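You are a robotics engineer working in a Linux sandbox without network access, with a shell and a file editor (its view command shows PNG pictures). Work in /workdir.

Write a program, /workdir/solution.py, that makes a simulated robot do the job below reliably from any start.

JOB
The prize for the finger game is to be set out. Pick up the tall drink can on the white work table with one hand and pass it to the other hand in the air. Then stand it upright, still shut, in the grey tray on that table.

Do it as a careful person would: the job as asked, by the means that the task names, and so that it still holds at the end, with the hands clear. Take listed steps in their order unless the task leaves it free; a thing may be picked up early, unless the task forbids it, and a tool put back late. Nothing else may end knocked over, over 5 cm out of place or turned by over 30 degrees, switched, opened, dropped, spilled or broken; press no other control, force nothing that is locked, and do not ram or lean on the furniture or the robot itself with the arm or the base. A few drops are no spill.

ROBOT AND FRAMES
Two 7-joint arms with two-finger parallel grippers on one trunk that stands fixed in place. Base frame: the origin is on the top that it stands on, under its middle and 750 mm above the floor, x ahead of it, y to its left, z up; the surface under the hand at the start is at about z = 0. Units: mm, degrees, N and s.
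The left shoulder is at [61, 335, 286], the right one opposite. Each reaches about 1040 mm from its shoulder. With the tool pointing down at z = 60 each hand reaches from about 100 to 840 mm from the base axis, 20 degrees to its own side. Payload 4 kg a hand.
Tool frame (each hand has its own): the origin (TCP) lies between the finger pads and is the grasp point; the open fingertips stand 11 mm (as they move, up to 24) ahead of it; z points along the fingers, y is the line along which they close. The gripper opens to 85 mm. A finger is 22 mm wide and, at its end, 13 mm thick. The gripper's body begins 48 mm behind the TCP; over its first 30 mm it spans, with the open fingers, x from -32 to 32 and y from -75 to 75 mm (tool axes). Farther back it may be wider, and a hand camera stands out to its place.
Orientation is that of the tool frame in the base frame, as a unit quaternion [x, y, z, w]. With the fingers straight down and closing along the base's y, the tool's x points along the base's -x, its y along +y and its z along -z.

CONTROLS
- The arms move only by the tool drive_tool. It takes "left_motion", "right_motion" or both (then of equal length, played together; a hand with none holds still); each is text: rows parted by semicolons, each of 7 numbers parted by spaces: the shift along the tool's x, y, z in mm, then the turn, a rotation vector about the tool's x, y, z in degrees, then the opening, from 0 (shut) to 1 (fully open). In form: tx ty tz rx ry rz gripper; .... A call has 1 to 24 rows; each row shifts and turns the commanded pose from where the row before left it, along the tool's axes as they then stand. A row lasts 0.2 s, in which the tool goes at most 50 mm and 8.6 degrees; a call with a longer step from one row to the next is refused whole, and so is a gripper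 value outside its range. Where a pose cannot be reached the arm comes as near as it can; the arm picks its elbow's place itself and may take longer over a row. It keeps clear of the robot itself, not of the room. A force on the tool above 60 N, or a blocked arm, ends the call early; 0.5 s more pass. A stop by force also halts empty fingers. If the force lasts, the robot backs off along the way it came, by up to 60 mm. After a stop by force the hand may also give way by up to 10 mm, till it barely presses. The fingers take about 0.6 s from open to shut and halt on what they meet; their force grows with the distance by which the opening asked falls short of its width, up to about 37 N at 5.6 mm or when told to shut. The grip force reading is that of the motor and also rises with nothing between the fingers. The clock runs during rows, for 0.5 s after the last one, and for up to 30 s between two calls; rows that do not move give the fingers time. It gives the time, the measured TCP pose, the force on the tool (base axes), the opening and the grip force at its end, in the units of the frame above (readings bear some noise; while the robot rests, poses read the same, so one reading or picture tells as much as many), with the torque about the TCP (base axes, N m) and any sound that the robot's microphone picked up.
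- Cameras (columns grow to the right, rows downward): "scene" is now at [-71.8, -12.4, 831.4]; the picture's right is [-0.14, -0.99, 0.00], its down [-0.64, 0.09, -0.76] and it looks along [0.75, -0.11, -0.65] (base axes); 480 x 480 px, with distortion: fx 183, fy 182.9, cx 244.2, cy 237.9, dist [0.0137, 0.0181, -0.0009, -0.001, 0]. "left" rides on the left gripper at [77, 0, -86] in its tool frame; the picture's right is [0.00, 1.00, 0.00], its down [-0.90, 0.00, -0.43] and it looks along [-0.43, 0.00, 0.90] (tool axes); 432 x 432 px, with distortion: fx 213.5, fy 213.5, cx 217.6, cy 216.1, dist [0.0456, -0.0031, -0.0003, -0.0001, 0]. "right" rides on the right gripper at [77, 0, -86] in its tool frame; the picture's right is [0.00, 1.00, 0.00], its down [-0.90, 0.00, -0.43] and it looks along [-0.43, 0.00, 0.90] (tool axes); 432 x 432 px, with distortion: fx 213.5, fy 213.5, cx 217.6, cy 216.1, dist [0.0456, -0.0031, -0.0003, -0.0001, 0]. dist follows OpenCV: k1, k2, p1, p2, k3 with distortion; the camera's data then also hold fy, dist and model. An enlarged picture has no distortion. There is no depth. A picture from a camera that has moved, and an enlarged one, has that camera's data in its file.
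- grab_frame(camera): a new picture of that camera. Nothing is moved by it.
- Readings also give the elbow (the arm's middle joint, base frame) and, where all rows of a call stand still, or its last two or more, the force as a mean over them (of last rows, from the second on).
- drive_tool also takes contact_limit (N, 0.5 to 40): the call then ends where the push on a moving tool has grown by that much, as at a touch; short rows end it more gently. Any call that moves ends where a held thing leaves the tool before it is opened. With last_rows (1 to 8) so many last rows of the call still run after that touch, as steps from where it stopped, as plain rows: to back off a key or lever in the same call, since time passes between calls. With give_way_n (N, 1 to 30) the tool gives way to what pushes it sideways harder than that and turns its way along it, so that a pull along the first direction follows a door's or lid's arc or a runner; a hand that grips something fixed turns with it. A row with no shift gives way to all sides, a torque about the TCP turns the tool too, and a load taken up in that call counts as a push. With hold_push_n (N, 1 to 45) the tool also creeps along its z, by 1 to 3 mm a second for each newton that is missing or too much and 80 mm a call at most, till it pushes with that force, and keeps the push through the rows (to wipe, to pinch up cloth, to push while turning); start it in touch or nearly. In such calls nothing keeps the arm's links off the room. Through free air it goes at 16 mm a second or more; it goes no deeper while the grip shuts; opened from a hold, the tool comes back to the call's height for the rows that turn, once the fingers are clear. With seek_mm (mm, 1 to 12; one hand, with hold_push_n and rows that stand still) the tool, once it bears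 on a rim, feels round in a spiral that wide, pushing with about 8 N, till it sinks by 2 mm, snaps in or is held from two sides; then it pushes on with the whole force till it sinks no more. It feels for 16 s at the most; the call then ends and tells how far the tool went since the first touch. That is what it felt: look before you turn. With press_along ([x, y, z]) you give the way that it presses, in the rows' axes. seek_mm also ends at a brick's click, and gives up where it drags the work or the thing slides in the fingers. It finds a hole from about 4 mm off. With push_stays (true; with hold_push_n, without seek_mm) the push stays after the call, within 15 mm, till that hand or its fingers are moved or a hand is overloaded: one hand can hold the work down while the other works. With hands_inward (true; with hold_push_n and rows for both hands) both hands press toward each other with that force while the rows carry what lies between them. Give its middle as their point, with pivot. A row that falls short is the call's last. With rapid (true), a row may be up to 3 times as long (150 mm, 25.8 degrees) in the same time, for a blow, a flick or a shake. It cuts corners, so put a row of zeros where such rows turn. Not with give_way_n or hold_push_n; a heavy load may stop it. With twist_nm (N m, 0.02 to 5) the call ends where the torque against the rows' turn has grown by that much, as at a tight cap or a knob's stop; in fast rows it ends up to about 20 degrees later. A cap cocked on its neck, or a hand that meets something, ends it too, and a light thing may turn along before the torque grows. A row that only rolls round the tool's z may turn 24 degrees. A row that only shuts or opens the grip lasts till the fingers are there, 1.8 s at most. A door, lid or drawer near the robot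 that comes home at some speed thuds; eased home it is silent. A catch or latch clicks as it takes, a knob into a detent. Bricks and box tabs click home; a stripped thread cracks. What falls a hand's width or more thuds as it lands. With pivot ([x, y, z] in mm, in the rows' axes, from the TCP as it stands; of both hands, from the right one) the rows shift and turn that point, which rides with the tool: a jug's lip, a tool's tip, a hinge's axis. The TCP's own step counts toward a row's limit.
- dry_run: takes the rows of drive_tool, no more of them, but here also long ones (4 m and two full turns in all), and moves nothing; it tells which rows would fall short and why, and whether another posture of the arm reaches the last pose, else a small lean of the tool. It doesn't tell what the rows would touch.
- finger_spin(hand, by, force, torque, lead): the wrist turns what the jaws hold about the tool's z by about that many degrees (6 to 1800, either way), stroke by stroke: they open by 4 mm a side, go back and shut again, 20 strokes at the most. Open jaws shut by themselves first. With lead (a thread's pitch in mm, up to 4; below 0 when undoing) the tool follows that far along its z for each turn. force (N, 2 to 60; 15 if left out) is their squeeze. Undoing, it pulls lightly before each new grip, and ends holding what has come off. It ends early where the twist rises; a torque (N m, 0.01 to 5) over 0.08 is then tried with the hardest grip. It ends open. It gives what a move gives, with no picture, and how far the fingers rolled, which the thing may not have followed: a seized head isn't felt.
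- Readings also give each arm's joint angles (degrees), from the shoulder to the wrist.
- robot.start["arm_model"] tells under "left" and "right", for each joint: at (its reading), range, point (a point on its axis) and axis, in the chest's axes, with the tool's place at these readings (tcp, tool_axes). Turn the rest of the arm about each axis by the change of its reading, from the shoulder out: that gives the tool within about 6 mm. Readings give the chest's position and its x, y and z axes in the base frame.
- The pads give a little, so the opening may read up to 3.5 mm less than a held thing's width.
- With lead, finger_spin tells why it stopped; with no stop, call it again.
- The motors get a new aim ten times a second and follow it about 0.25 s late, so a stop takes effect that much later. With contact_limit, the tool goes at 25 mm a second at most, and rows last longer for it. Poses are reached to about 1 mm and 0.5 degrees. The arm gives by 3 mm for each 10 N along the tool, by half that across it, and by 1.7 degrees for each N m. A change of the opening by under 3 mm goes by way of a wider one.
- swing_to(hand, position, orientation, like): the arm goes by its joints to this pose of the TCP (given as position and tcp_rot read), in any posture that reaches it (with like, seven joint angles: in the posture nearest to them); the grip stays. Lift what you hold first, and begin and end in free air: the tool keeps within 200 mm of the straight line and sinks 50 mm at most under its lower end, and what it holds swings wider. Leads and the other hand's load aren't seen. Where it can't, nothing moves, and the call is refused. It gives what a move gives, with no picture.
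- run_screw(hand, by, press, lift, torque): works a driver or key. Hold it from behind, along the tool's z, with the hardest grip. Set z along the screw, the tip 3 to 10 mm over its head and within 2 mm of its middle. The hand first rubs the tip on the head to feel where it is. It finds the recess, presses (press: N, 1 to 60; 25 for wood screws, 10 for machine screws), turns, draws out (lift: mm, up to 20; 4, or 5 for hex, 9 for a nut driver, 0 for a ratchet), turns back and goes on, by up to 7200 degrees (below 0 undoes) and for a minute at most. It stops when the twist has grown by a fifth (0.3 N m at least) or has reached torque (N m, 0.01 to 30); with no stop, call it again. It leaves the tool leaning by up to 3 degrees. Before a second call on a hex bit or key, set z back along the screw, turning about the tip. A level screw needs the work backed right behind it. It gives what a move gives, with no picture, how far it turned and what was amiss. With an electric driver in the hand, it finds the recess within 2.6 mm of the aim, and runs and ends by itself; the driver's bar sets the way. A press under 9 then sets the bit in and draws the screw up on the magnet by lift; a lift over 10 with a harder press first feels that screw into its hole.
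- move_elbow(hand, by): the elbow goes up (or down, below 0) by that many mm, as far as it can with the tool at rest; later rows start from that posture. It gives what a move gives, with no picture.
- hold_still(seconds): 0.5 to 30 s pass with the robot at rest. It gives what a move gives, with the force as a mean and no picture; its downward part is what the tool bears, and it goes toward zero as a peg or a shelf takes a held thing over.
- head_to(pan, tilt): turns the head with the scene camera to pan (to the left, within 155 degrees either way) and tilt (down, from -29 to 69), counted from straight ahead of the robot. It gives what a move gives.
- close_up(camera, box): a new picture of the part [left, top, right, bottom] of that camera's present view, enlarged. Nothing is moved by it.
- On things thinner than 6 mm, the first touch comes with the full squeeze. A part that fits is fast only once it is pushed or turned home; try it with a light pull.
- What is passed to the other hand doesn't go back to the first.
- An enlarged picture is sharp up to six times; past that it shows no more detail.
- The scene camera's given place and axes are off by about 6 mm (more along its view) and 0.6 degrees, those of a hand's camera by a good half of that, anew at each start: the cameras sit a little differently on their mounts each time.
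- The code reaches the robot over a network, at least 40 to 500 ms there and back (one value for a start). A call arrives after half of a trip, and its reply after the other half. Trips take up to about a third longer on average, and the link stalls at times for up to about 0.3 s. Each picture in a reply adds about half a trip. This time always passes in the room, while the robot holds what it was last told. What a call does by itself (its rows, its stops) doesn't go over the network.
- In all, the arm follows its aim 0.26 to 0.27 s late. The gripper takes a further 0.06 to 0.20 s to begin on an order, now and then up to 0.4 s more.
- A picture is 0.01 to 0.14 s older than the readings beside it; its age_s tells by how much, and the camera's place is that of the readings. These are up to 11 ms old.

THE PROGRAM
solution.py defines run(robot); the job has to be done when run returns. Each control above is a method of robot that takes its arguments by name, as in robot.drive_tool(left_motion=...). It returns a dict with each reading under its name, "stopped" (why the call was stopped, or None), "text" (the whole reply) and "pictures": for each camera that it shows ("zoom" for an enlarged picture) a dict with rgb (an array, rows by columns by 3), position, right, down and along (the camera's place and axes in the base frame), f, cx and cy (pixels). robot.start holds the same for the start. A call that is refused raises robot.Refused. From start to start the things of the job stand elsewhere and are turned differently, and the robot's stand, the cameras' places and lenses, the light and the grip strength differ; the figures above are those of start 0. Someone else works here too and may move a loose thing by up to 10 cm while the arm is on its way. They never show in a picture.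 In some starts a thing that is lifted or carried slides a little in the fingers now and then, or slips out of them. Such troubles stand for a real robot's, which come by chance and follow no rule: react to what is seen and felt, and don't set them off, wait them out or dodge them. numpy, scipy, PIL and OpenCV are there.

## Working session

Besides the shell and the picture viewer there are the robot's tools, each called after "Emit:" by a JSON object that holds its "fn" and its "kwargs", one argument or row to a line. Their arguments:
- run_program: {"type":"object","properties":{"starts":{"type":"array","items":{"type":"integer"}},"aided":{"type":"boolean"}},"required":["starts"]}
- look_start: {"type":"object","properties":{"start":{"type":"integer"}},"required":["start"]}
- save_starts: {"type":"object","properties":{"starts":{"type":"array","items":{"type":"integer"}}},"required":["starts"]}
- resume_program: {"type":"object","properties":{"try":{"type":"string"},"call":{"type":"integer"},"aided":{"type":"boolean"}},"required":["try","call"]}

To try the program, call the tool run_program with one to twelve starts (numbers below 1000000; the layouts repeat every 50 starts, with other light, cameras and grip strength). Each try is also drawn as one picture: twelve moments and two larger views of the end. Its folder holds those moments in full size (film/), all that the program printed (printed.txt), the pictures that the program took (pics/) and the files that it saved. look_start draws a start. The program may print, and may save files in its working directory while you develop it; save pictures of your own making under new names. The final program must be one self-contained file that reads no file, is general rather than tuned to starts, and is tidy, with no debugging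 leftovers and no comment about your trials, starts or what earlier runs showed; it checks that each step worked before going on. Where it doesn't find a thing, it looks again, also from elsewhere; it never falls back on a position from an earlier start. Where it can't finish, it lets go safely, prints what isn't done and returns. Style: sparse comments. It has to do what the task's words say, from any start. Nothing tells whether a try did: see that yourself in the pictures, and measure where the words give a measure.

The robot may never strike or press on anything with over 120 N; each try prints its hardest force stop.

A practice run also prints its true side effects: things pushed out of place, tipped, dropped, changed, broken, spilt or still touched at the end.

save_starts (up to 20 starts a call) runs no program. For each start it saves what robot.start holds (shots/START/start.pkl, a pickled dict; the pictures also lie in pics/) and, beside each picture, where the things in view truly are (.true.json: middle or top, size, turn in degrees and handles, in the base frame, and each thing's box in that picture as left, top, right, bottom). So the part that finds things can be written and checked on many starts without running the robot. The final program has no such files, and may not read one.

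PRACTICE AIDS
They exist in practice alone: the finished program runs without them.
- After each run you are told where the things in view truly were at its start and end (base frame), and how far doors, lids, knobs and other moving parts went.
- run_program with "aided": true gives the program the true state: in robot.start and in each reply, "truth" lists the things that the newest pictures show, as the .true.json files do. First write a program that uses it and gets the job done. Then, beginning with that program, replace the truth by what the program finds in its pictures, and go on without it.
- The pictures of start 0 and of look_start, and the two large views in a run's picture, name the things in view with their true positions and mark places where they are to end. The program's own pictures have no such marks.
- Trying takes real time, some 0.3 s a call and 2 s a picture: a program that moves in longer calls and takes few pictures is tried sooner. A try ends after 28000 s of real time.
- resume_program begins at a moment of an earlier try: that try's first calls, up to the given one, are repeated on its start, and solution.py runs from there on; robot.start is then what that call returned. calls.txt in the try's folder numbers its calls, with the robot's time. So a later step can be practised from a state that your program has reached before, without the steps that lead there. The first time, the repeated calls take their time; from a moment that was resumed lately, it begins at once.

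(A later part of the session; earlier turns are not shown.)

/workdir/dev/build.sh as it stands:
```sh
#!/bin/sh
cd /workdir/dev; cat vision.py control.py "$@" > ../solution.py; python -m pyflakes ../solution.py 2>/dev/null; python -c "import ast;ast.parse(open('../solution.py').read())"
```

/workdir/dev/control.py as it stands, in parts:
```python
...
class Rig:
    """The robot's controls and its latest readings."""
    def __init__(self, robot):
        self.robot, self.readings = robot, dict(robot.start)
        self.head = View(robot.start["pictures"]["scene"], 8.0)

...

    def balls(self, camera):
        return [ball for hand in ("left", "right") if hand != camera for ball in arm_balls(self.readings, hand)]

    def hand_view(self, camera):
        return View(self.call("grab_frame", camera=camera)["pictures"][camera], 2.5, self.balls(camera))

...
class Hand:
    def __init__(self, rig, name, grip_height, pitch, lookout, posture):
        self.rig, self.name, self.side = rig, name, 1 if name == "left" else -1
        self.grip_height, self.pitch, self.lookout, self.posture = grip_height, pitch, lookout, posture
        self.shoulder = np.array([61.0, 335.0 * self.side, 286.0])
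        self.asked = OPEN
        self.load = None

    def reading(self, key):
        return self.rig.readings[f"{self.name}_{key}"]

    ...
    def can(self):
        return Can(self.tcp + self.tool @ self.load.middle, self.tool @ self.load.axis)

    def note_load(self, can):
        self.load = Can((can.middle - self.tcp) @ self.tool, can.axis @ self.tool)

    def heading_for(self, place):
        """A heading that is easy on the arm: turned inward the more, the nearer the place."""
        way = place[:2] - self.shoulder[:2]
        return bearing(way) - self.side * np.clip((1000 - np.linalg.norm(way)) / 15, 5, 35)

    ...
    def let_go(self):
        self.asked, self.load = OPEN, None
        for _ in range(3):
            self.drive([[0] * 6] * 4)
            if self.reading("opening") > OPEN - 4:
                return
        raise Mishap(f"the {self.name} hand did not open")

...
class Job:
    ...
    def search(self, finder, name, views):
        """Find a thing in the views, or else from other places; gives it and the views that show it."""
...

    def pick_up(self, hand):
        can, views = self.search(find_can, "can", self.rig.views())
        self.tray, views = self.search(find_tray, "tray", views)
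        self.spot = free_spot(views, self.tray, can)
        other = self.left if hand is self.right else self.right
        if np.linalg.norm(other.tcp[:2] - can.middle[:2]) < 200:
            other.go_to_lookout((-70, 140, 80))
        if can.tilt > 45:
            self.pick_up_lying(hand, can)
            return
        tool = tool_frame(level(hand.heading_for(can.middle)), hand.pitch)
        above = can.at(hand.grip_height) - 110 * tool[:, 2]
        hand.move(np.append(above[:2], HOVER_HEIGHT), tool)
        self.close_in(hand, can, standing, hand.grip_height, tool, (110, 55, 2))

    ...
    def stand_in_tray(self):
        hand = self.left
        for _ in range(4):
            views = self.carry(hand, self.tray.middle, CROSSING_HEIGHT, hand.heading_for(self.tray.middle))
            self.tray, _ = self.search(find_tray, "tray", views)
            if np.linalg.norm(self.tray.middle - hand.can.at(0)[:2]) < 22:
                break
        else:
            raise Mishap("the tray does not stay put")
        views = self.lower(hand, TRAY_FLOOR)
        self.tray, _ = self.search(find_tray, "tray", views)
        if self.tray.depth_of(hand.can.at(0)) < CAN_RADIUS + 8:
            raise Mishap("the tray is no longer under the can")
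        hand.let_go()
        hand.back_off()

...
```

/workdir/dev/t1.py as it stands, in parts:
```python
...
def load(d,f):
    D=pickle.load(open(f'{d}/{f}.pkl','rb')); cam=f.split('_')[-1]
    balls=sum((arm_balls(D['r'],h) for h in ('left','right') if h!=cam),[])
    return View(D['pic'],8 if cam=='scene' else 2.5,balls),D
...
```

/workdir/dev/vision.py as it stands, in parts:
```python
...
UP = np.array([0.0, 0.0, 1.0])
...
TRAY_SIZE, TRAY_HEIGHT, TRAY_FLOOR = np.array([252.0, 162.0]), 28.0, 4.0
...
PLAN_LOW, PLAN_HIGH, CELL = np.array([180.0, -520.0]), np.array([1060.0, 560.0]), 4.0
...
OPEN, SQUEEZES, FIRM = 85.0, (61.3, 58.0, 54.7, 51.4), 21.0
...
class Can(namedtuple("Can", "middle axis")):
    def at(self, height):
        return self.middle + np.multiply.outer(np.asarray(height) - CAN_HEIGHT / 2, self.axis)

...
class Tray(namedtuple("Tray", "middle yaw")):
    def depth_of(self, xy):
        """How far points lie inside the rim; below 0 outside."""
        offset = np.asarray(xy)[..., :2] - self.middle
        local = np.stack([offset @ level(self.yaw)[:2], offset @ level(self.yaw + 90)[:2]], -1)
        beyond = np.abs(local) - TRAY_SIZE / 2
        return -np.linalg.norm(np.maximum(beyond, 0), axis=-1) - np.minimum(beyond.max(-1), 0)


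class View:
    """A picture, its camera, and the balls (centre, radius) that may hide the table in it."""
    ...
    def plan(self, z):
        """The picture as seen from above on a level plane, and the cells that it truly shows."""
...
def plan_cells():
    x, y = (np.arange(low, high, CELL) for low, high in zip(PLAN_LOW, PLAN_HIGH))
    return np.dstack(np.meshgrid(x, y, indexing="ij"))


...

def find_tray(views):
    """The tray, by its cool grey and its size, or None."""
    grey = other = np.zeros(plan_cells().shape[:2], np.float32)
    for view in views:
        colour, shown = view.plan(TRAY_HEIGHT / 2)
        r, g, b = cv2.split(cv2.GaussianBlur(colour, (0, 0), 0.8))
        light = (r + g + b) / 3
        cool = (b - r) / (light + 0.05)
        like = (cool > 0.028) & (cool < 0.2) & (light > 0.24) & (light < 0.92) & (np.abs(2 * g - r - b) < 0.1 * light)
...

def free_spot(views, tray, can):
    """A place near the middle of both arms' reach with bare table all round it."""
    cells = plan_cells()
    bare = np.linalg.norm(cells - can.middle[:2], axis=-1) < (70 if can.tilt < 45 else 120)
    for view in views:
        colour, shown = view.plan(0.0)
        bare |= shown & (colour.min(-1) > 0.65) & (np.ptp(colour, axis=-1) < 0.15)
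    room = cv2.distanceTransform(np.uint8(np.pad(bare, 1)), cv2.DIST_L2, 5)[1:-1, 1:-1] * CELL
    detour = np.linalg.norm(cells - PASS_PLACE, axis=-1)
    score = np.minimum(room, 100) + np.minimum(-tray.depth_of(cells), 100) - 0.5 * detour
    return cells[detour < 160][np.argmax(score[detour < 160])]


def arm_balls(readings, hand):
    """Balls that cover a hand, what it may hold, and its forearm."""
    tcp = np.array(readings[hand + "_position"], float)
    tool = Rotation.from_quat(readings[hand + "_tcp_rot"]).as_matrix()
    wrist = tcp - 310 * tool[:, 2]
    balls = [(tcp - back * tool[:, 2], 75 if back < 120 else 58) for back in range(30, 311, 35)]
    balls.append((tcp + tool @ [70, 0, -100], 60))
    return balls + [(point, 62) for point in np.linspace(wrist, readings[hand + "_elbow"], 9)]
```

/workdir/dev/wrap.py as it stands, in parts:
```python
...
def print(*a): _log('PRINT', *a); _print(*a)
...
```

```bash
cd /workdir/dev; cat > t5.py <<'E'
from vision import *
import pickle,glob,sys
from PIL import Image
np.set_printoptions(precision=1,suppress=True,linewidth=200)
def ld(f):
    D=pickle.load(open(f,'rb')); return [View(*v) for v in D['views']],D
def show(fs,out='/tmp/m.png'):
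    rows=[]
    for f in fs:
        V,D=ld(f); r=[]
        for v in V: r.append(cv2.resize(v.pic['rgb'],(300,300),interpolation=cv2.INTER_AREA))
        for v in V:
            colour,shown=v.plan(14); im=np.uint8(np.clip(colour*220,0,255)); 
            rr,g,b=cv2.split(cv2.GaussianBlur(colour,(0,0),0.8)); light=(rr+g+b)/3; cool=(b-rr)/(light+.05)
            like = (cool > 0.028) & (cool < 0.2) & (light > 0.24) & (light < 0.92) & (np.abs(2 * g - rr - b) < 0.1 * light)
            im[like]=im[like]*0.5+[0,120,0]; im[~shown]=im[~shown]*0.5+[120,0,0]
            r.append(cv2.resize(im[::-1,::-1],(300,300)))
        rows.append(np.hstack(r))
    Image.fromarray(np.vstack(rows)).save(out)
if __name__=='__main__': show(sys.argv[1:])
E
python t5.py ../runs/009_start106/v17_tray.pkl ../runs/009_start106/v19_tray.pkl ../runs/009_start74/v17_tray.pkl ../runs/009_start74/v23_tray.pkl
```

```text
(no output)
```

View /tmp/m.png

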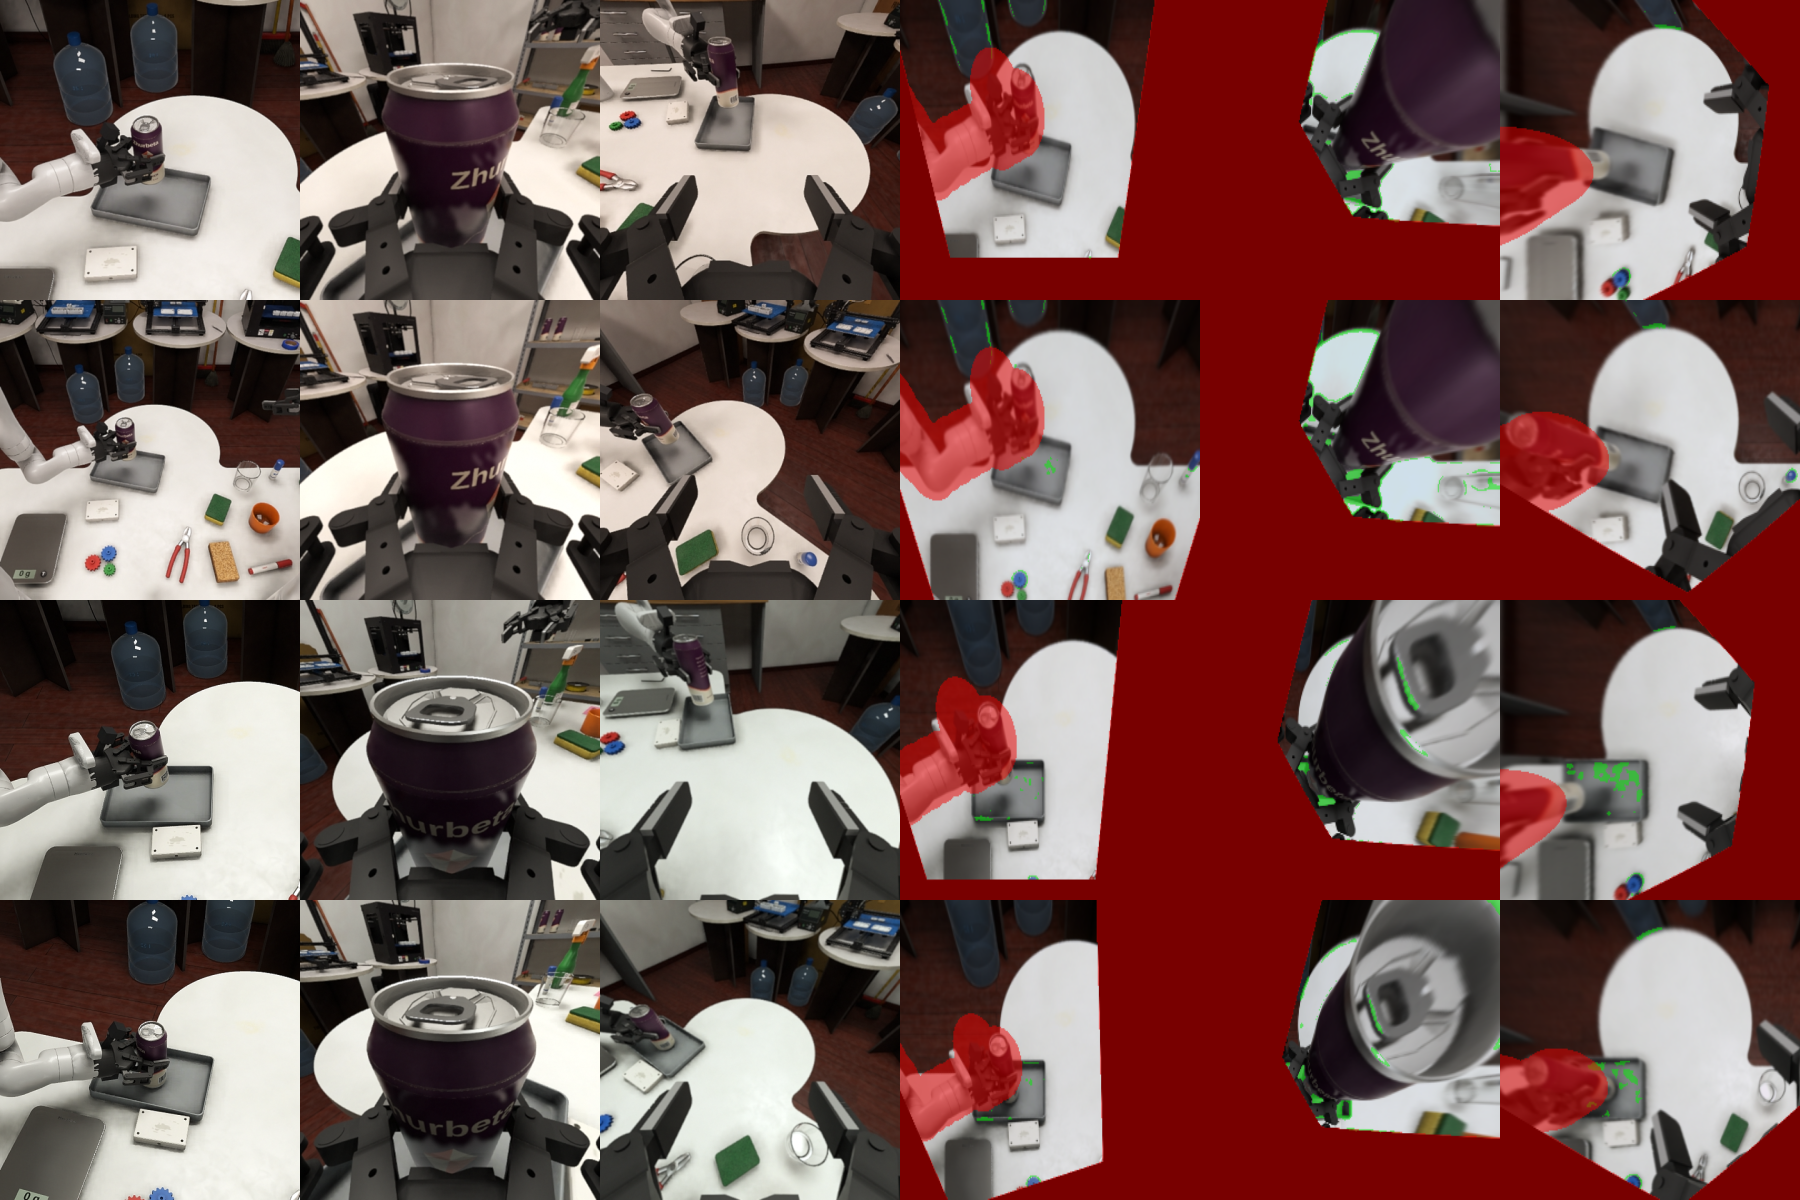

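```bash
cd /workdir/dev; cat > t6.py <<'E'
from t5 import *
for d in sorted(glob.glob('../runs/00[89]_*')):
    o=[d[8:].ljust(13)]
    fs=sorted(glob.glob(d+'/v*_tray.pkl'))
    for f in fs[:2]:
        V,D=ld(f); T=D['truth']['print tray']; tr=Tray(np.array(T['top'][:2]),T['yaw']); S=D['truth']['kitchen scale']
        dep=tr.depth_of(plan_cells()); sc=np.linalg.norm(plan_cells()-S['centre'][:2],axis=-1)<60
        for i,v in enumerate(V):
            if f!=fs[0] and i==1: continue
            colour,shown=v.plan(14); r,g,b=cv2.split(cv2.GaussianBlur(colour,(0,0),0.8)); light=(r+g+b)/3; cool=(b-r)/(light+.05)
            m=shown&(dep>15); a=shown&(dep<-20)&(dep>-60)&(light>.8); s=shown&sc
            o.append(f"|{'slr'[i]} {np.median(light[m]):.2f} {1000*np.median(cool[m]):3.0f} t{1000*np.median(cool[a]):3.0f} "+(f"s{1000*np.median(cool[s]):4.0f}" if s.sum()>50 else '     '))
    print(*o)
E
python t6.py 2>/dev/null
```

```text
008_start1    |s 0.66  52 t  1 s  -3 |l 0.65  54 t  1       |r 0.62  55 t -0       |s 0.51  67 t -0 s -10 |r 0.51  68 t -0 s  -4
008_start18   |s 0.59  80 t  3 s -35 |l 0.62  76 t  2       |r 0.56  83 t  1       |s 0.53  75 t -0 s -39 |r 0.51  81 t  2 s -12
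008_start2    |s 0.60  74 t  3 s -30 |l 0.68  59 t  0       |r 0.56  88 t  2       |s 0.58  69 t -1 s -20 |r 0.54  84 t  0 s  -1
009_start104  |s 0.64  44 t  3 s -39 |l 0.67  45 t  3       |r 0.59  54 t -6       |s 0.56  43 t -1 s -36 |r 0.58  50 t -2 s -33
009_start105  |s 0.61  62 t  3 s -23 |l 0.63  59 t  2       |r 0.51  66 t -2       |s 0.57  60 t -0 s -23 |r 0.53  62 t -0 s -27
009_start106  |s 0.62  22 t  7 s-118 |l 0.66  55 t 66       |r 0.63  12 t -2       |s 0.56   8 t  3 s-128 |r 0.57   1 t -7 s -91
009_start108  |s 0.61  50 t  3 s -57 |l 0.64  46 t  2       |r 0.57  54 t -2       |s 0.57  43 t -1 s -54 |r 0.54  51 t -3 s -38
009_start109  |s 0.60  67 t  3 s -39 |l 0.63  62 t  1       |r 0.57  66 t -2       |s 0.55  66 t -0 s -31 |r 0.54  64 t -1 s -36
009_start52   |s 0.58  94 t  3 s -37 |l 0.64  86 t -1       |r 0.56 103 t  3       |s 0.55  92 t -1 s -25 |r 0.52 106 t  2 s  16
009_start64   |s 0.66  73 t  0 s  -6 |l 0.65  72 t -1       |r 0.58  65 t -0       |s 0.56  89 t  0 s -19 |r 0.59  69 t  1 s -15
009_start68   |s 0.64  44 t  6 s -62 |l 0.66  42 t  7       |r 0.60  44 t -1       |s 0.57  39 t  2 s -68 |r 0.59  38 t -1 s -57
009_start73   |s 0.58  53 t  2 s -60 |l 0.61  47 t  3       |r 0.56  54 t -2       |s 0.55  47 t -1 s -56 |r 0.55  55 t  3 s -31
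009_start74   |s 0.63  26 t  3 s -75 |l 0.65  26 t  5       |r 0.58  29 t -3       |s 0.58  18 t -1 s -76 |r 0.54  23 t -5 s -49
```

```bash
cd /workdir/dev; python - <<'E'
from t5 import *
V,D=ld('../runs/009_start106/v02_tray.pkl')
for k in ('kitchen scale','print tray','printed block'): print(D['truth'][k])
rows=[]
for f in ['009_start106/v02','009_start52/v02','009_start64/v02','009_start52/v17']:
    V,D=ld(f'../runs/{f}_tray.pkl'); r=[]
    for v in V:
        colour,shown=v.plan(14); im=np.uint8(np.clip(colour*230,0,255)); im[~shown]=im[~shown]*0.5+[120,0,0]
        r.append(cv2.resize(im[::-1,::-1],(405,330)))
    r.append(cv2.resize(V[1].pic['rgb'],(330,330)))
    rows.append(np.hstack(r))
Image.fromarray(np.vstack(rows)).save('/tmp/m.png')
E
```

```text
{'name': 'kitchen scale', 'centre': [260.0, 360.0, 9.0], 'size': [170.0, 220.0, 18.0], 'yaw': -90.0, 'tilt': 0, 'foot_top_z': [0.0, 18.0]}
{'name': 'print tray', 'top': [569.0, 80.0, 3.0], 'size': [244.0, 154.0], 'yaw': 76.0}
{'name': 'printed block', 'centre': [385.0, 160.0, 11.0], 'size': [110.0, 70.0, 22.0], 'yaw': -86.0, 'tilt': 0, 'foot_top_z': [0.0, 22.0]}
```

View /tmp/m.png

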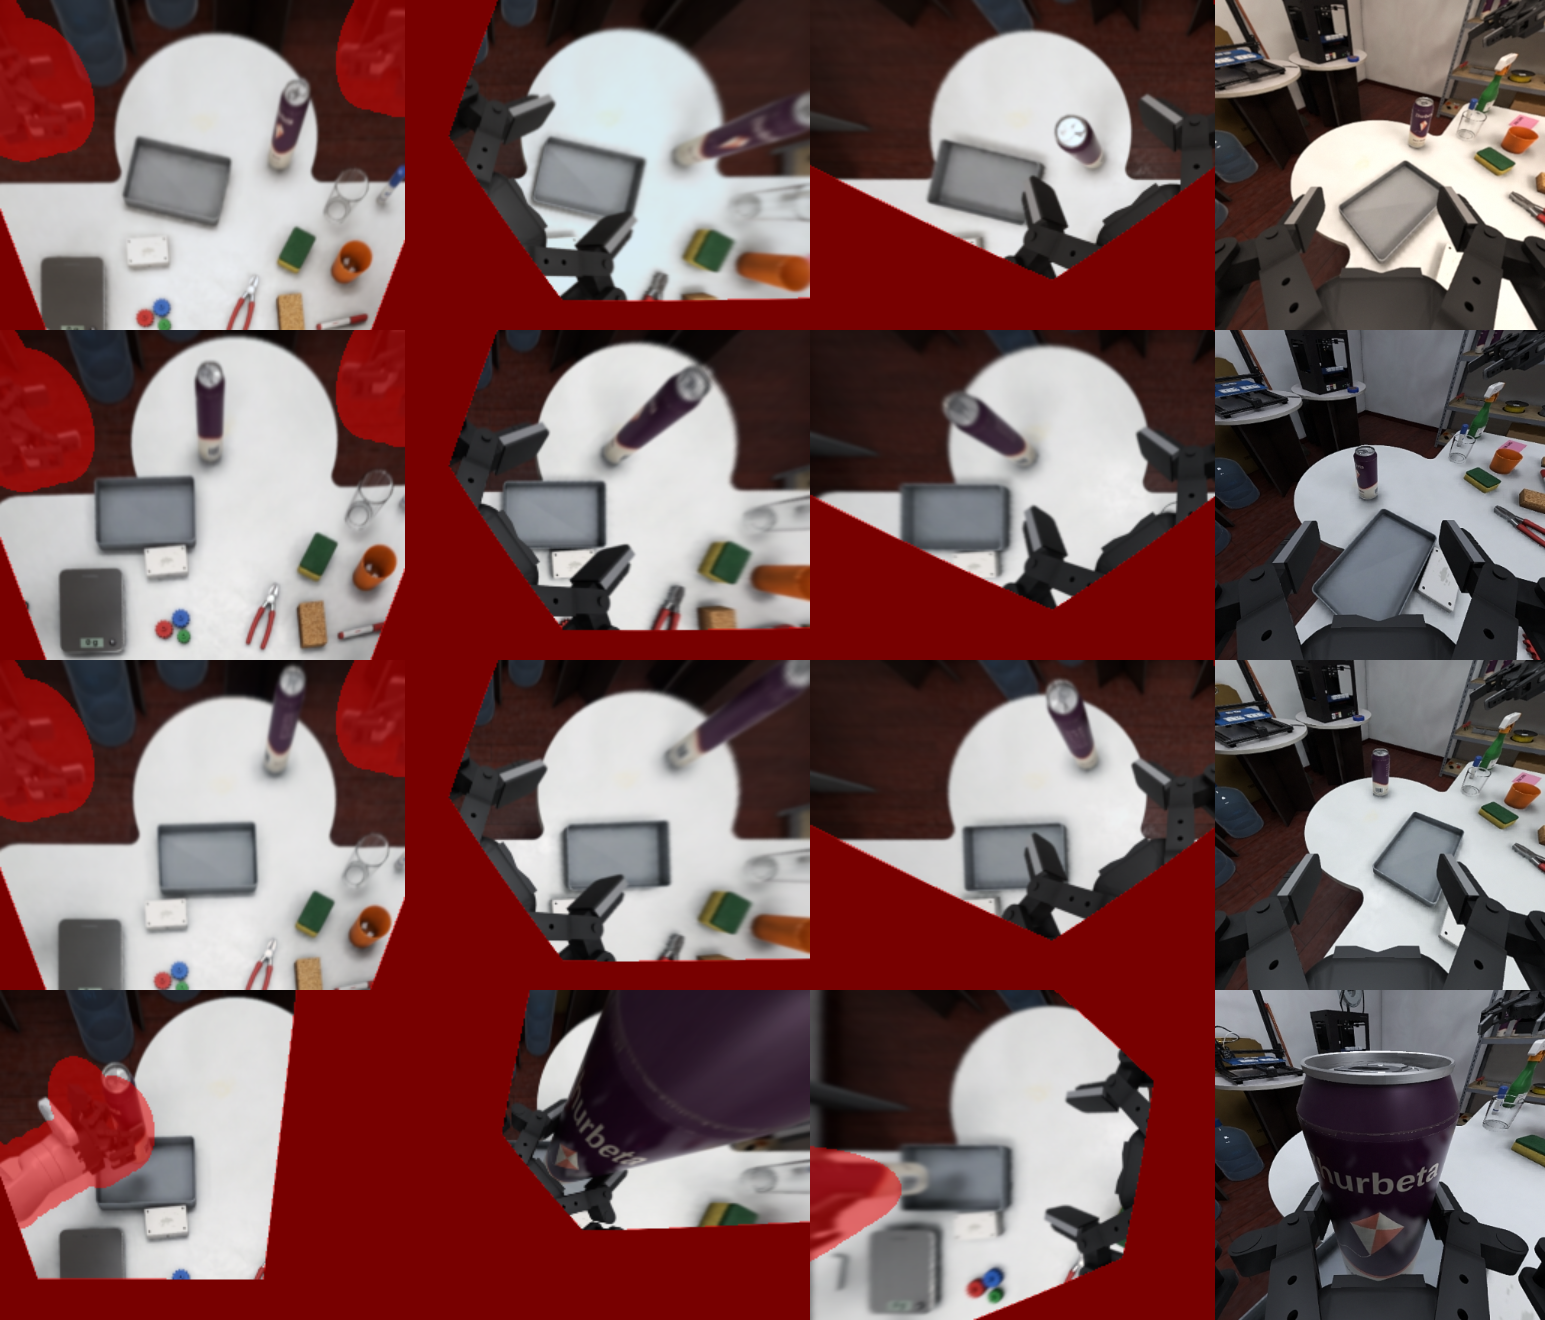

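```bash
cd /workdir/dev; python - <<'E'
s=open('vision.py').read()
a=s.index('def find_tray(views):'); b=s.index('def free_spot')
s=s[:a]+'''def find_tray(views, last=None):
    """The tray, by its grey and its size, or None. Once seen, it is sought near its last place."""
    cells = plan_cells()
    grey = cool_grey = other = np.zeros(cells.shape[:2])
    for view in views:
        colour, shown = view.plan(TRAY_HEIGHT / 2)
        r, g, b = cv2.split(cv2.GaussianBlur(colour, (0, 0), 0.8))
        light = (r + g + b) / 3
        cool = (b - r) / (light + 0.05)
        neutral = (cool > -0.1) & (cool < 0.22) & (np.abs(2 * g - r - b) < 0.1 * light + 0.01)
        like = shown & neutral & (light > 0.2) & (light < 0.8)
        grey = grey + like
        # The scale is grey too, but of a warmer shade.
        cool_grey = cool_grey + like * np.clip(0.8 + 8 * cool, 0.3, 1)
        other = other + (shown & ((light > 0.8) | (cool < -0.15)))
    votes = np.maximum(grey + other, 1)
    evidence = np.float32((cool_grey - other) / votes)
    allowed = np.linalg.norm(cells - last.middle, axis=-1) < 190 if last else np.ones(votes.shape, bool)
    half = np.arange(-160, 161, CELL)
    window = np.dstack(np.meshgrid(half, half, indexing="ij"))

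    def best_place(yaw):
        kernel = np.clip(Tray(np.zeros(2), yaw).depth_of(window) / CELL + 1, 0, 1)
        scores = cv2.filter2D(evidence, -1, np.float32(kernel), borderType=cv2.BORDER_CONSTANT)[allowed]
        top = scores.max()
        places = cells[allowed][scores >= top - 0.02 * abs(top)]
        return top, Tray(places.mean(0), yaw), np.ptp(places, axis=0).max()

    rough = max((best_place(yaw) for yaw in range(0, 180, 6)), key=lambda fit: fit[0])[1]
    _, tray, play = max((best_place(rough.yaw + turn) for turn in range(-4, 5)), key=lambda fit: fit[0])
    depth = tray.depth_of(cells)
    inside, around = depth > 6, (depth < -16) & (depth > -44)
    filled = (grey / votes)[inside].sum()
    sure = (filled > 0.4 * inside.sum() and filled > 0.8 * np.count_nonzero((grey + other)[inside])
            and cool_grey[inside].sum() > 0.6 * grey[inside].sum()
            and (grey / votes)[around].mean() < 0.3 and play < 40)
    return tray if sure else None


'''+s[b:]
a=s.index('def arm_balls')
s=s[:a].rstrip()+'\n'
open('vision.py','w').write(s)
s=open('control.py').read()
a=s.index('    def balls(self, camera):'); b=s.index('    def hand_view')
s=s[:a]+'''    def balls(self, camera):
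        return [ball for hand in self.hands for ball in hand.balls(own=hand.name == camera)]

'''+s[b:]
s=s.replace("self.robot, self.readings = robot, dict(robot.start)","self.robot, self.readings, self.hands = robot, dict(robot.start), []")
s=s.replace("        self.asked = OPEN\n        self.load = None\n","        self.asked, self.load = OPEN, None\n        rig.hands.append(self)\n")
s=s.replace("    def heading_for(self, place):",'''    def balls(self, own):
        """Balls that cover the fingers and the load and, for other cameras than its own, the hand and forearm."""
        tcp, tool = self.tcp, self.tool
        parts = [([0, side * y, z], radius) for side in (1, -1)
                 for y, z, radius in ((48, 2, 24), (56, -22, 27), (60, -50, 34), (20, -62, 42))]
        if not own:
            parts += [([0, 0, -back], 58) for back in range(80, 311, 33)] + [([70, 0, -100], 55)]
        balls = [(tcp + tool @ place, radius) for place, radius in parts]
        if not own:
            balls += [(point, 62) for point in np.linspace(tcp - 310 * tool[:, 2], self.reading("elbow"), 9)]
        if self.load is not None:
            balls += [(point, 46) for point in self.can.at([15, 50, 85, 120, 155])]
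        return balls

    def heading_for(self, place):''')
s=s.replace("self.tray, views = self.search(find_tray, \"tray\", views)","views = self.locate_tray(views)")
s=s.replace("self.tray, _ = self.search(find_tray, \"tray\", views)","self.locate_tray(views)")
s=s.replace("    def pick_up(self, hand):",'''    def locate_tray(self, views):
        self.tray, views = self.search(lambda views: find_tray(views, self.tray), "tray", views)
        return views

    def pick_up(self, hand):''')
open('control.py','w').write(s)
E
cat vision.py control.py > full.py
cat > t7.py <<'E'
from full import *
import pickle,glob,sys
from PIL import Image
np.set_printoptions(precision=0,suppress=True,linewidth=200)
class R: pass
def mk(r,T=None):
    rig=Rig.__new__(Rig); rig.readings=r; rig.hands=[]
    for n in ('right','left'):
        h=Hand(rig,n,0,0,None,None)
        if T and r[n+'_gripper_force']>3: h.note_load(Can(np.array(T['centre'],float),UP))
    return rig
def ld(f):
    D=pickle.load(open(f,'rb')); rig=mk(D['r'],D['truth'].get('beer can'))
    names=('scene','left','right') if len(D['views'])==3 else ('right',)
    return [View(v[0],v[1],rig.balls(n)) for v,n in zip(D['views'],names)],D
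def old(d,fs):
    V=[]
    for f in fs:
        D=pickle.load(open(f'{d}/{f}.pkl','rb')); cam=f.split('_')[-1]; T={t['name']:t for t in D['truth']}
        V.append(View(D['pic'],8 if cam=='scene' else 2.5,mk(D['r'],T.get('beer can')).balls(cam)))
    return V,T
def e(tr,T): return 'NONE' if tr is None else f"{np.linalg.norm(tr.middle-T['top'][:2]):.0f}/{(tr.yaw-T['yaw']+90)%180-90:.0f}"
if __name__=='__main__':
    for d in sorted(glob.glob('../runs/00[89]_*')+glob.glob('../runs/01*')):
        o=[d[8:]]
        for f in sorted(glob.glob(d+'/v*_tray.pkl')):
            V,D=ld(f); T=D['truth'].get('print tray')
            if T: o.append(e(find_tray(V),T))
        print(*o)
    for d in sorted(glob.glob('../runs/006_*')):
        o=[d[8:]]
        for fs in (['a_scene','a_left','a_right'],['a_scene'],['l_scene','l_right'],['m_scene','m_right'],['m_scene'],['n_scene','n_right','n_left']):
            try: V,T=old(d,fs)
            except FileNotFoundError: continue
            o.append(fs[0][0]+str(len(fs))+':'+e(find_tray(V),T['print tray']))
        print(*o)
    import json
    o=[]
    for i in range(30):
        s=pickle.load(open(f'../shots/{i}/start.pkl','rb')); rig=mk(s)
        T=[t for t in json.load(open(f'../shots/{i}/pics/000_scene.true.json'))['things'] if t['name']=='print tray']
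        if T: o.append(f"{i}:"+e(find_tray([View(s['pictures'][c],5,rig.balls(c)) for c in ('scene','left','right')]),T[0]))
    print(*o)
E
python t7.py
```

```text
008_start1 11/-1 NONE NONE 10/-3
008_start18 3/0 NONE 14/5 3/-1
008_start2 11/3 2/1 NONE 9/4
009_start104 10/2 5/5 12/3 6/4
009_start105 2/1 NONE 10/1 6/2
009_start106 8/1 2/1 0/1 2/-1 4/2 3/0
009_start108 12/2 NONE 4/3 11/2
009_start109 11/5 NONE 10/6 9/6
009_start52 10/4 NONE NONE 8/7
009_start64 NONE 11/1 5/0 7/-1
009_start68 13/2 7/1 2/2 12/2
009_start73 15/2 NONE 6/4 13/3
009_start74 15/1 NONE 15/1 13/1 19/5 NONE 17/3 15/2 15/2 16/2 17/3
006_start1 a3:10/-1 a1:NONE l2:NONE m2:11/-1 m1:NONE n3:9/-2
006_start14 a3:10/2 a1:16/1 l2:33/1 m2:31/6 m1:38/5 n3:NONETraceback (most recent call last):
  File "/workdir/dev/t7.py", line 35, in <module>
    o.append(fs[0][0]+str(len(fs))+':'+e(find_tray(V),T['print tray']))
                                                      ~^^^^^^^^^^^^^^
KeyError: 'print tray'
```

```bash
cd /workdir/dev; cat > t8.py <<'E'
from t7 import *
rows=[]
for f in sys.argv[1:]:
    V,D=ld(glob.glob(f'../runs/{f}_*.pkl')[0]); r=[]; T=D['truth']['print tray']; tr=Tray(np.array(T['top'][:2]),T['yaw']); dep=tr.depth_of(plan_cells())
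    for v in V:
        colour,shown=v.plan(14); rr,g,b=cv2.split(cv2.GaussianBlur(colour,(0,0),0.8)); light=(rr+g+b)/3
        im=cv2.applyColorMap(np.uint8(np.clip(light*255,0,255)),cv2.COLORMAP_NIPY_SPECTRAL if hasattr(cv2,'COLORMAP_NIPY_SPECTRAL') else cv2.COLORMAP_TURBO)[...,::-1].copy(); im[~shown]=0; im[np.abs(dep)<2]=255
        i,j=((tr.middle-PLAN_LOW)/CELL).astype(int); im=im[i-55:i+55,j-60:j+60]
        r.append(cv2.resize(im[::-1,::-1],(300,275),interpolation=cv2.INTER_NEAREST))
    rows.append(np.hstack(r))
rows=[np.hstack(rows[i:i+2]) for i in range(0,len(rows),2)]
Image.fromarray(np.vstack(rows)).save('/tmp/m.png')
E
ls ../runs/009_start64/*tray* ../runs/009_start52/*tray* ../runs/008_start1/*tray* | xargs -n12; python t8.py 009_start64/v02 008_start1/v15 008_start1/v17 009_start74/v02 009_start52/v17 009_start74/v17
```

```text
../runs/008_start1/v02_tray.pkl ../runs/008_start1/v15_tray.pkl ../runs/008_start1/v17_tray.pkl ../runs/008_start1/v19_tray.pkl ../runs/009_start52/v02_tray.pkl ../runs/009_start52/v17_tray.pkl ../runs/009_start52/v19_tray.pkl ../runs/009_start52/v21_tray.pkl ../runs/009_start64/v02_tray.pkl ../runs/009_start64/v17_tray.pkl ../runs/009_start64/v19_tray.pkl ../runs/009_start64/v21_tray.pkl
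```

View /tmp/m.png

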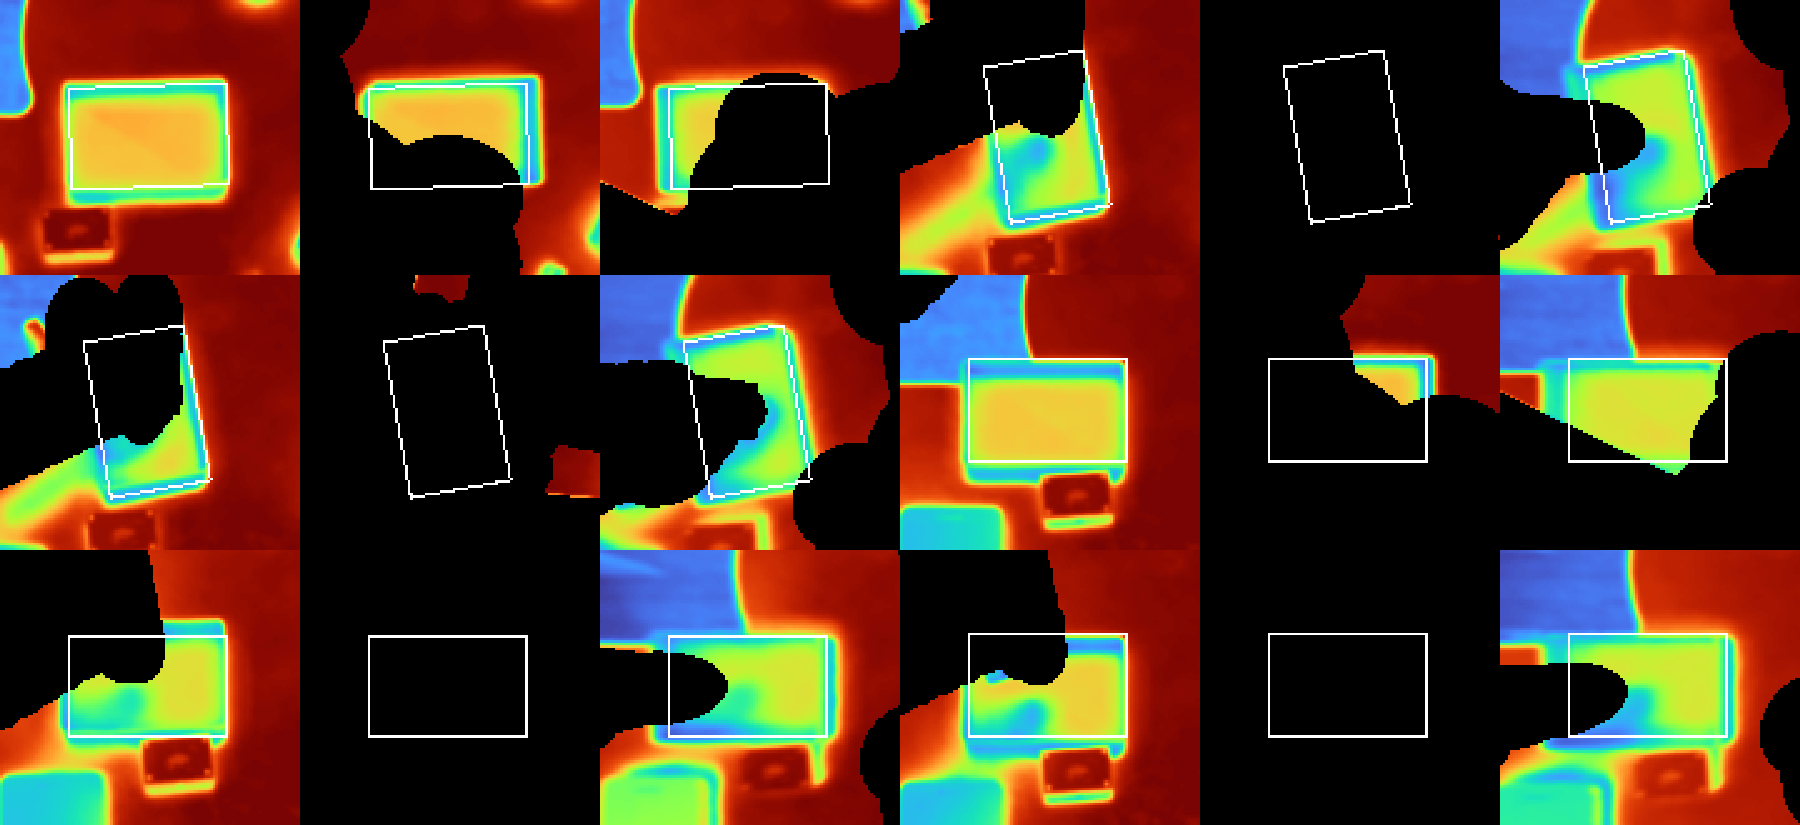

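```bash
cd /workdir/dev; python - <<'E'
s=open('vision.py').read()
a=s.index('def find_tray(views'); b=s.index('def free_spot')
s=s[:a]+'''def find_tray(views, last=None):
    """The tray, by its grey and its size, or None. Once seen, it is sought near its last place."""
    cells = plan_cells()
    evidence = votes = np.zeros(cells.shape[:2], np.float32)
    for view in views:
        colour, shown = view.plan(TRAY_HEIGHT / 2)
        r, g, b = cv2.split(cv2.GaussianBlur(colour, (0, 0), 0.8))
        light = (r + g + b) / 3
        cool = (b - r) / (light + 0.05)
        neutral = (cool > -0.12) & (cool < 0.22) & (np.abs(2 * g - r - b) < 0.1 * light + 0.01) & (light > 0.18)
        counts = shown & (neutral | (light > 0.8) | (cool < -0.12))
        # The scale is grey too, but of a warmer shade.
        grey = np.clip((0.77 - light) / 0.08, -1, np.clip(0.85 + 8 * cool, 0.2, 1))
        evidence, votes = evidence + counts * np.where(neutral, grey, -1), votes + counts
    evidence = np.float32(evidence / np.maximum(votes, 1))
    allowed = np.linalg.norm(cells - last.middle, axis=-1) < 190 if last else np.ones(votes.shape, bool)
    half = np.arange(-172, 173, CELL)
    window = np.dstack(np.meshgrid(half, half, indexing="ij"))

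    def best_place(yaw):
        # Its walls and its shadow make it look a little larger than it is.
        kernel = np.clip(Tray(np.zeros(2), yaw).depth_of(window) / 20 + 1, 0, 1)
        scores = cv2.filter2D(evidence, -1, np.float32(kernel), borderType=cv2.BORDER_CONSTANT)[allowed]
        top = scores.max()
        places = cells[allowed][scores >= top - 0.015 * abs(top)]
        return top, Tray(places.mean(0), yaw), np.ptp(places, axis=0).max()

    rough = max((best_place(yaw) for yaw in range(0, 180, 6)), key=lambda fit: fit[0])[1]
    _, tray, play = max((best_place(rough.yaw + turn) for turn in range(-4, 5)), key=lambda fit: fit[0])
    depth = tray.depth_of(cells)
    inside, around = (depth > 6) & (votes > 0), (depth < -24) & (depth > -52) & (votes > 0)
    if np.count_nonzero(inside) < 0.4 * np.count_nonzero(depth > 6) or not around.any():
        return None
    DBG.append((evidence[inside].mean(), evidence[around].mean(), play))
    return tray if evidence[inside].mean() > 0.55 and evidence[around].mean() < -0.3 and play < 44 else None


DBG=[]
'''+s[b:]
open('vision.py','w').write(s)
s=open('t7.py').read()
s=s.replace("""def e(tr,T): return 'NONE' if tr is None else f"{np.linalg.norm(tr.middle-T['top'][:2]):.0f}/{(tr.yaw-T['yaw']+90)%180-90:.0f}\"""","""def e(tr,T): return f'NONE{np.round(DBG[-1],2).tolist()}' if tr is None else f"{np.linalg.norm(tr.middle-T['top'][:2]):.0f}/{(tr.yaw-T['yaw']+90)%180-90:.0f}\"""")
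s=s.replace("            o.append(fs[0][0]","            if 'print tray' in T: o.append(fs[0][0]")
s+="    D=np.array(DBG); print(np.percentile(D*[100,100,1],[0,5,50,95,100],axis=0))\n"
open('t7.py','w').write(s)
E
cat vision.py control.py > full.py; python t7.py
```

```text
008_start1 10/0 13/-2 NONE[0.79, 0.32, 28.0] 10/0
008_start18 2/0 6/4 4/5 2/1
008_start2 10/2 11/4 NONE[0.79, -0.26, 16.0] 8/2
009_start104 10/4 6/7 2/6 6/3
009_start105 3/3 9/5 7/5 6/2
009_start106 7/0 7/3 8/2 6/0 8/3 5/-1
009_start108 14/3 15/4 10/5 10/2
009_start109 10/3 12/8 6/8 7/4
009_start52 10/5 8/6 271/-88 6/4
009_start64 9/1 14/2 12/1 8/2
009_start68 10/1 14/5 9/4 10/2
009_start73 13/3 12/5 3/6 11/2
009_start74 17/3 18/2 19/2 18/2 23/5 16/2 16/3 19/3 19/3 23/6 16/3
006_start1 a3:10/0 a1:15/2 l2:NONE[0.72, -0.27, 24.0] m2:14/-3 m1:394/5 n3:9/0
006_start14 a3:12/0 a1:16/1 l2:24/0 m2:13/0 m1:28/6 n3:10/0
006_start16 a3:3/2 a1:6/0 m2:5/0 m1:35/36 n3:9/-4
006_start18 a3:2/1 a1:9/2 m2:8/5 m1:11/5 n3:4/2
006_start2 a3:11/3 a1:13/4
006_start20 a3:4/-1 a1:5/-2 m2:3/2 m1:21/9 n3:1/0
006_start23 a3:5/4 a1:9/4 l2:16/13 m2:3/6 m1:9/14 n3:5/3
006_start24 a3:7/4 a1:7/4 l2:16/15 m2:8/6 m1:20/13 n3:9/3
006_start3 a3:3/3 a1:5/3 l2:NONE[0.99, -0.29, 20.0] m2:8/6 m1:17/14 n3:4/2
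006_start7 a3:8/4 a1:8/3 l2:19/12 m2:11/5 m1:20/11 n3:6/3
0:3/0 1:10/3 2:4/2 3:7/3 4:5/4 5:3/2 6:2/1 7:5/3 8:6/2 9:7/2 10:4/2 11:3/2 12:8/4 13:8/2 14:9/1 15:2/2 16:5/-2 17:5/2 18:3/2 19:4/3 20:4/0 21:6/2 22:8/2 23:3/2 24:7/3 25:8/2 26:1/0 27:19/5 28:2/3 29:4/1
[[ 71. -99.   8.]
 [ 76. -94.   8.]
 [100. -77.  12.]
 [100. -41.  20.]
 [100.  32.  28.]]
```

```bash
cd /workdir/dev; python - <<'E'
s=open('vision.py').read()
a=s.index('def find_tray(views'); b=s.index('def free_spot')
s=s[:a]+'''def tray_signs(views):
    """For each cell: how grey it is (-1 to 1), how much of a thin dark wall (0 to 1), and whether it is seen."""
    grey = wall = votes = 0
    for view in views:
        colour, shown = view.plan(TRAY_HEIGHT / 2)
        r, g, b = cv2.split(cv2.GaussianBlur(colour, (0, 0), 0.8))
        light = (r + g + b) / 3
        cool = (b - r) / (light + 0.05)
        neutral = (cool > -0.12) & (cool < 0.22) & (np.abs(2 * g - r - b) < 0.1 * light + 0.01) & (light > 0.15)
        counts = shown & (neutral | (light > 0.8) | (cool < -0.12))
        # The scale is grey too, but of a warmer shade and without walls.
        shade = np.clip((0.77 - light) / 0.08, -1, np.clip(0.85 + 8 * cool, 0.2, 1))
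        dip = cv2.morphologyEx(light, cv2.MORPH_BLACKHAT, cv2.getStructuringElement(cv2.MORPH_ELLIPSE, (15, 15)))
        grey = grey + counts * np.where(neutral, shade, -1)
        wall = wall + (shown & neutral & (light < 0.62)) * np.clip((dip - 0.03) / 0.1, 0, 1)
        votes = votes + counts
    return np.float32(grey / np.maximum(votes, 1)), np.float32(wall / np.maximum(votes, 1)), votes > 0


def find_tray(views, last=None):
    """The tray, by its grey, its walls and its size, or None. Once seen, it is sought near its last place."""
    cells = plan_cells()
    grey, wall, seen = tray_signs(views)
    allowed = np.linalg.norm(cells - last.middle, axis=-1) < 190 if last else np.ones(seen.shape, bool)
    half = np.arange(-172, 173, CELL)
    window = np.dstack(np.meshgrid(half, half, indexing="ij"))

    def best_place(yaw):
        depth = np.float32(Tray(np.zeros(2), yaw).depth_of(window))
        scores = sum(cv2.filter2D(sign, -1, kernel, borderType=cv2.BORDER_CONSTANT)[allowed] for sign, kernel in
                     ((grey, np.clip(depth / 20 + 1, 0, 1)), (wall, 5 * np.exp(-(depth / 14) ** 2))))
        return scores.max(), Tray(cells[allowed][scores.argmax()], yaw)

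    rough = max((best_place(yaw) for yaw in range(0, 180, 6)), key=lambda fit: fit[0])[1]
    tray = max((best_place(rough.yaw + turn) for turn in range(-4, 5)), key=lambda fit: fit[0])[1]
    depth = tray.depth_of(cells)
    floor, rim = (depth > 6) & seen, (np.abs(depth) < 8) & seen
    if floor.sum() < 0.4 * np.count_nonzero(depth > 6) or rim.sum() < 0.4 * np.count_nonzero(np.abs(depth) < 8):
        return None
    DBG.append((grey[floor].mean(), wall[rim].mean(), 0))
    return tray if grey[floor].mean() > 0.55 and wall[rim].mean() > 0.25 else None


DBG=[]
'''+s[b:]
open('vision.py','w').write(s)
s=open('t7.py').read()
s+='''    DBG.clear(); n=0
    for d in sorted(glob.glob('../runs/00[89]_*')):
        for f in sorted(glob.glob(d+'/v*_tray.pkl'))[:3]:
            V,D=ld(f); S=D['truth']['kitchen scale']
            for c in (np.array(S['centre'][:2])+[-60,60],np.array([800,-250])): n+=find_tray(V,Tray(c,0)) is not None
    print('false',n); D=np.array(DBG); print(np.percentile(D*[100,100,1],[0,5,50,95,100],axis=0))
'''
open('t7.py','w').write(s)
E
cat vision.py control.py > full.py; python t7.py
```

```text
008_start1 9/0 6/0 6/0 6/0
008_start18 5/-1 3/1 3/2 3/0
008_start2 8/1 7/1 7/3 7/1
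009_start104 14/1 6/4 6/3 10/1
009_start105 2/2 6/3 6/2 6/1
009_start106 9/0 8/3 12/1 8/0 8/2 9/-2
009_start108 11/2 9/3 7/1 7/1
009_start109 9/0 4/5 4/5 4/1
009_start52 8/2 7/3 3/4 3/1
009_start64 9/0 14/2 14/2 9/1
009_start68 7/0 7/2 7/2 7/1
009_start73 11/-1 9/2 5/3 9/0
009_start74 16/3 16/2 18/1 15/-1 21/3 12/-2 12/-2 18/1 18/1 21/2 12/-2
006_start1 a3:9/0 a1:15/1 l2:NONE[0.7, 0.15, 0.0] m2:9/1 m1:69/86 n3:5/0
006_start14 a3:12/0 a1:16/1 l2:NONE[1.0, 0.22, 0.0] m2:9/-2 m1:20/3 n3:6/-2
006_start16 a3:5/1 a1:5/0 m2:3/3 m1:5/1 n3:1/2
006_start18 a3:5/0 a1:11/1 m2:7/2 m1:12/3 n3:5/0
006_start2 a3:8/1 a1:12/3
006_start20 a3:6/0 a1:7/0 m2:5/2 m1:11/8 n3:2/0
006_start23 a3:6/1 a1:10/2 l2:10/1 m2:2/3 m1:8/3 n3:6/0
006_start24 a3:4/1 a1:4/2 l2:7/2 m2:4/3 m1:13/-1 n3:2/1
006_start3 a3:2/0 a1:6/1 l2:2/-1 m2:2/3 m1:11/0 n3:2/0
006_start7 a3:7/1 a1:7/1 l2:4/1 m2:4/2 m1:11/2 n3:7/0
0:1/-1 1:10/3 2:3/1 3:2/0 4:6/2 5:2/1 6:1/1 7:4/1 8:6/1 9:5/0 10:2/0 11:2/1 12:5/2 13:4/1 14:12/1 15:3/1 16:1/-1 17:5/1 18:5/3 19:4/2 20:4/1 21:7/-1 22:6/0 23:2/1 24:7/0 25:5/0 26:1/0 27:17/4 28:2/2 29:6/1
[[ 70.  15.   0.]
 [ 76.  48.   0.]
 [100.  69.   0.]
 [100.  83.   0.]
 [100.  90.   0.]]
false 9
[[-99.   0.   0.]
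 [-83.   3.   0.]
 [ 47.  22.   0.]
 [ 81.  31.   0.]
 [ 88.  39.   0.]]
```

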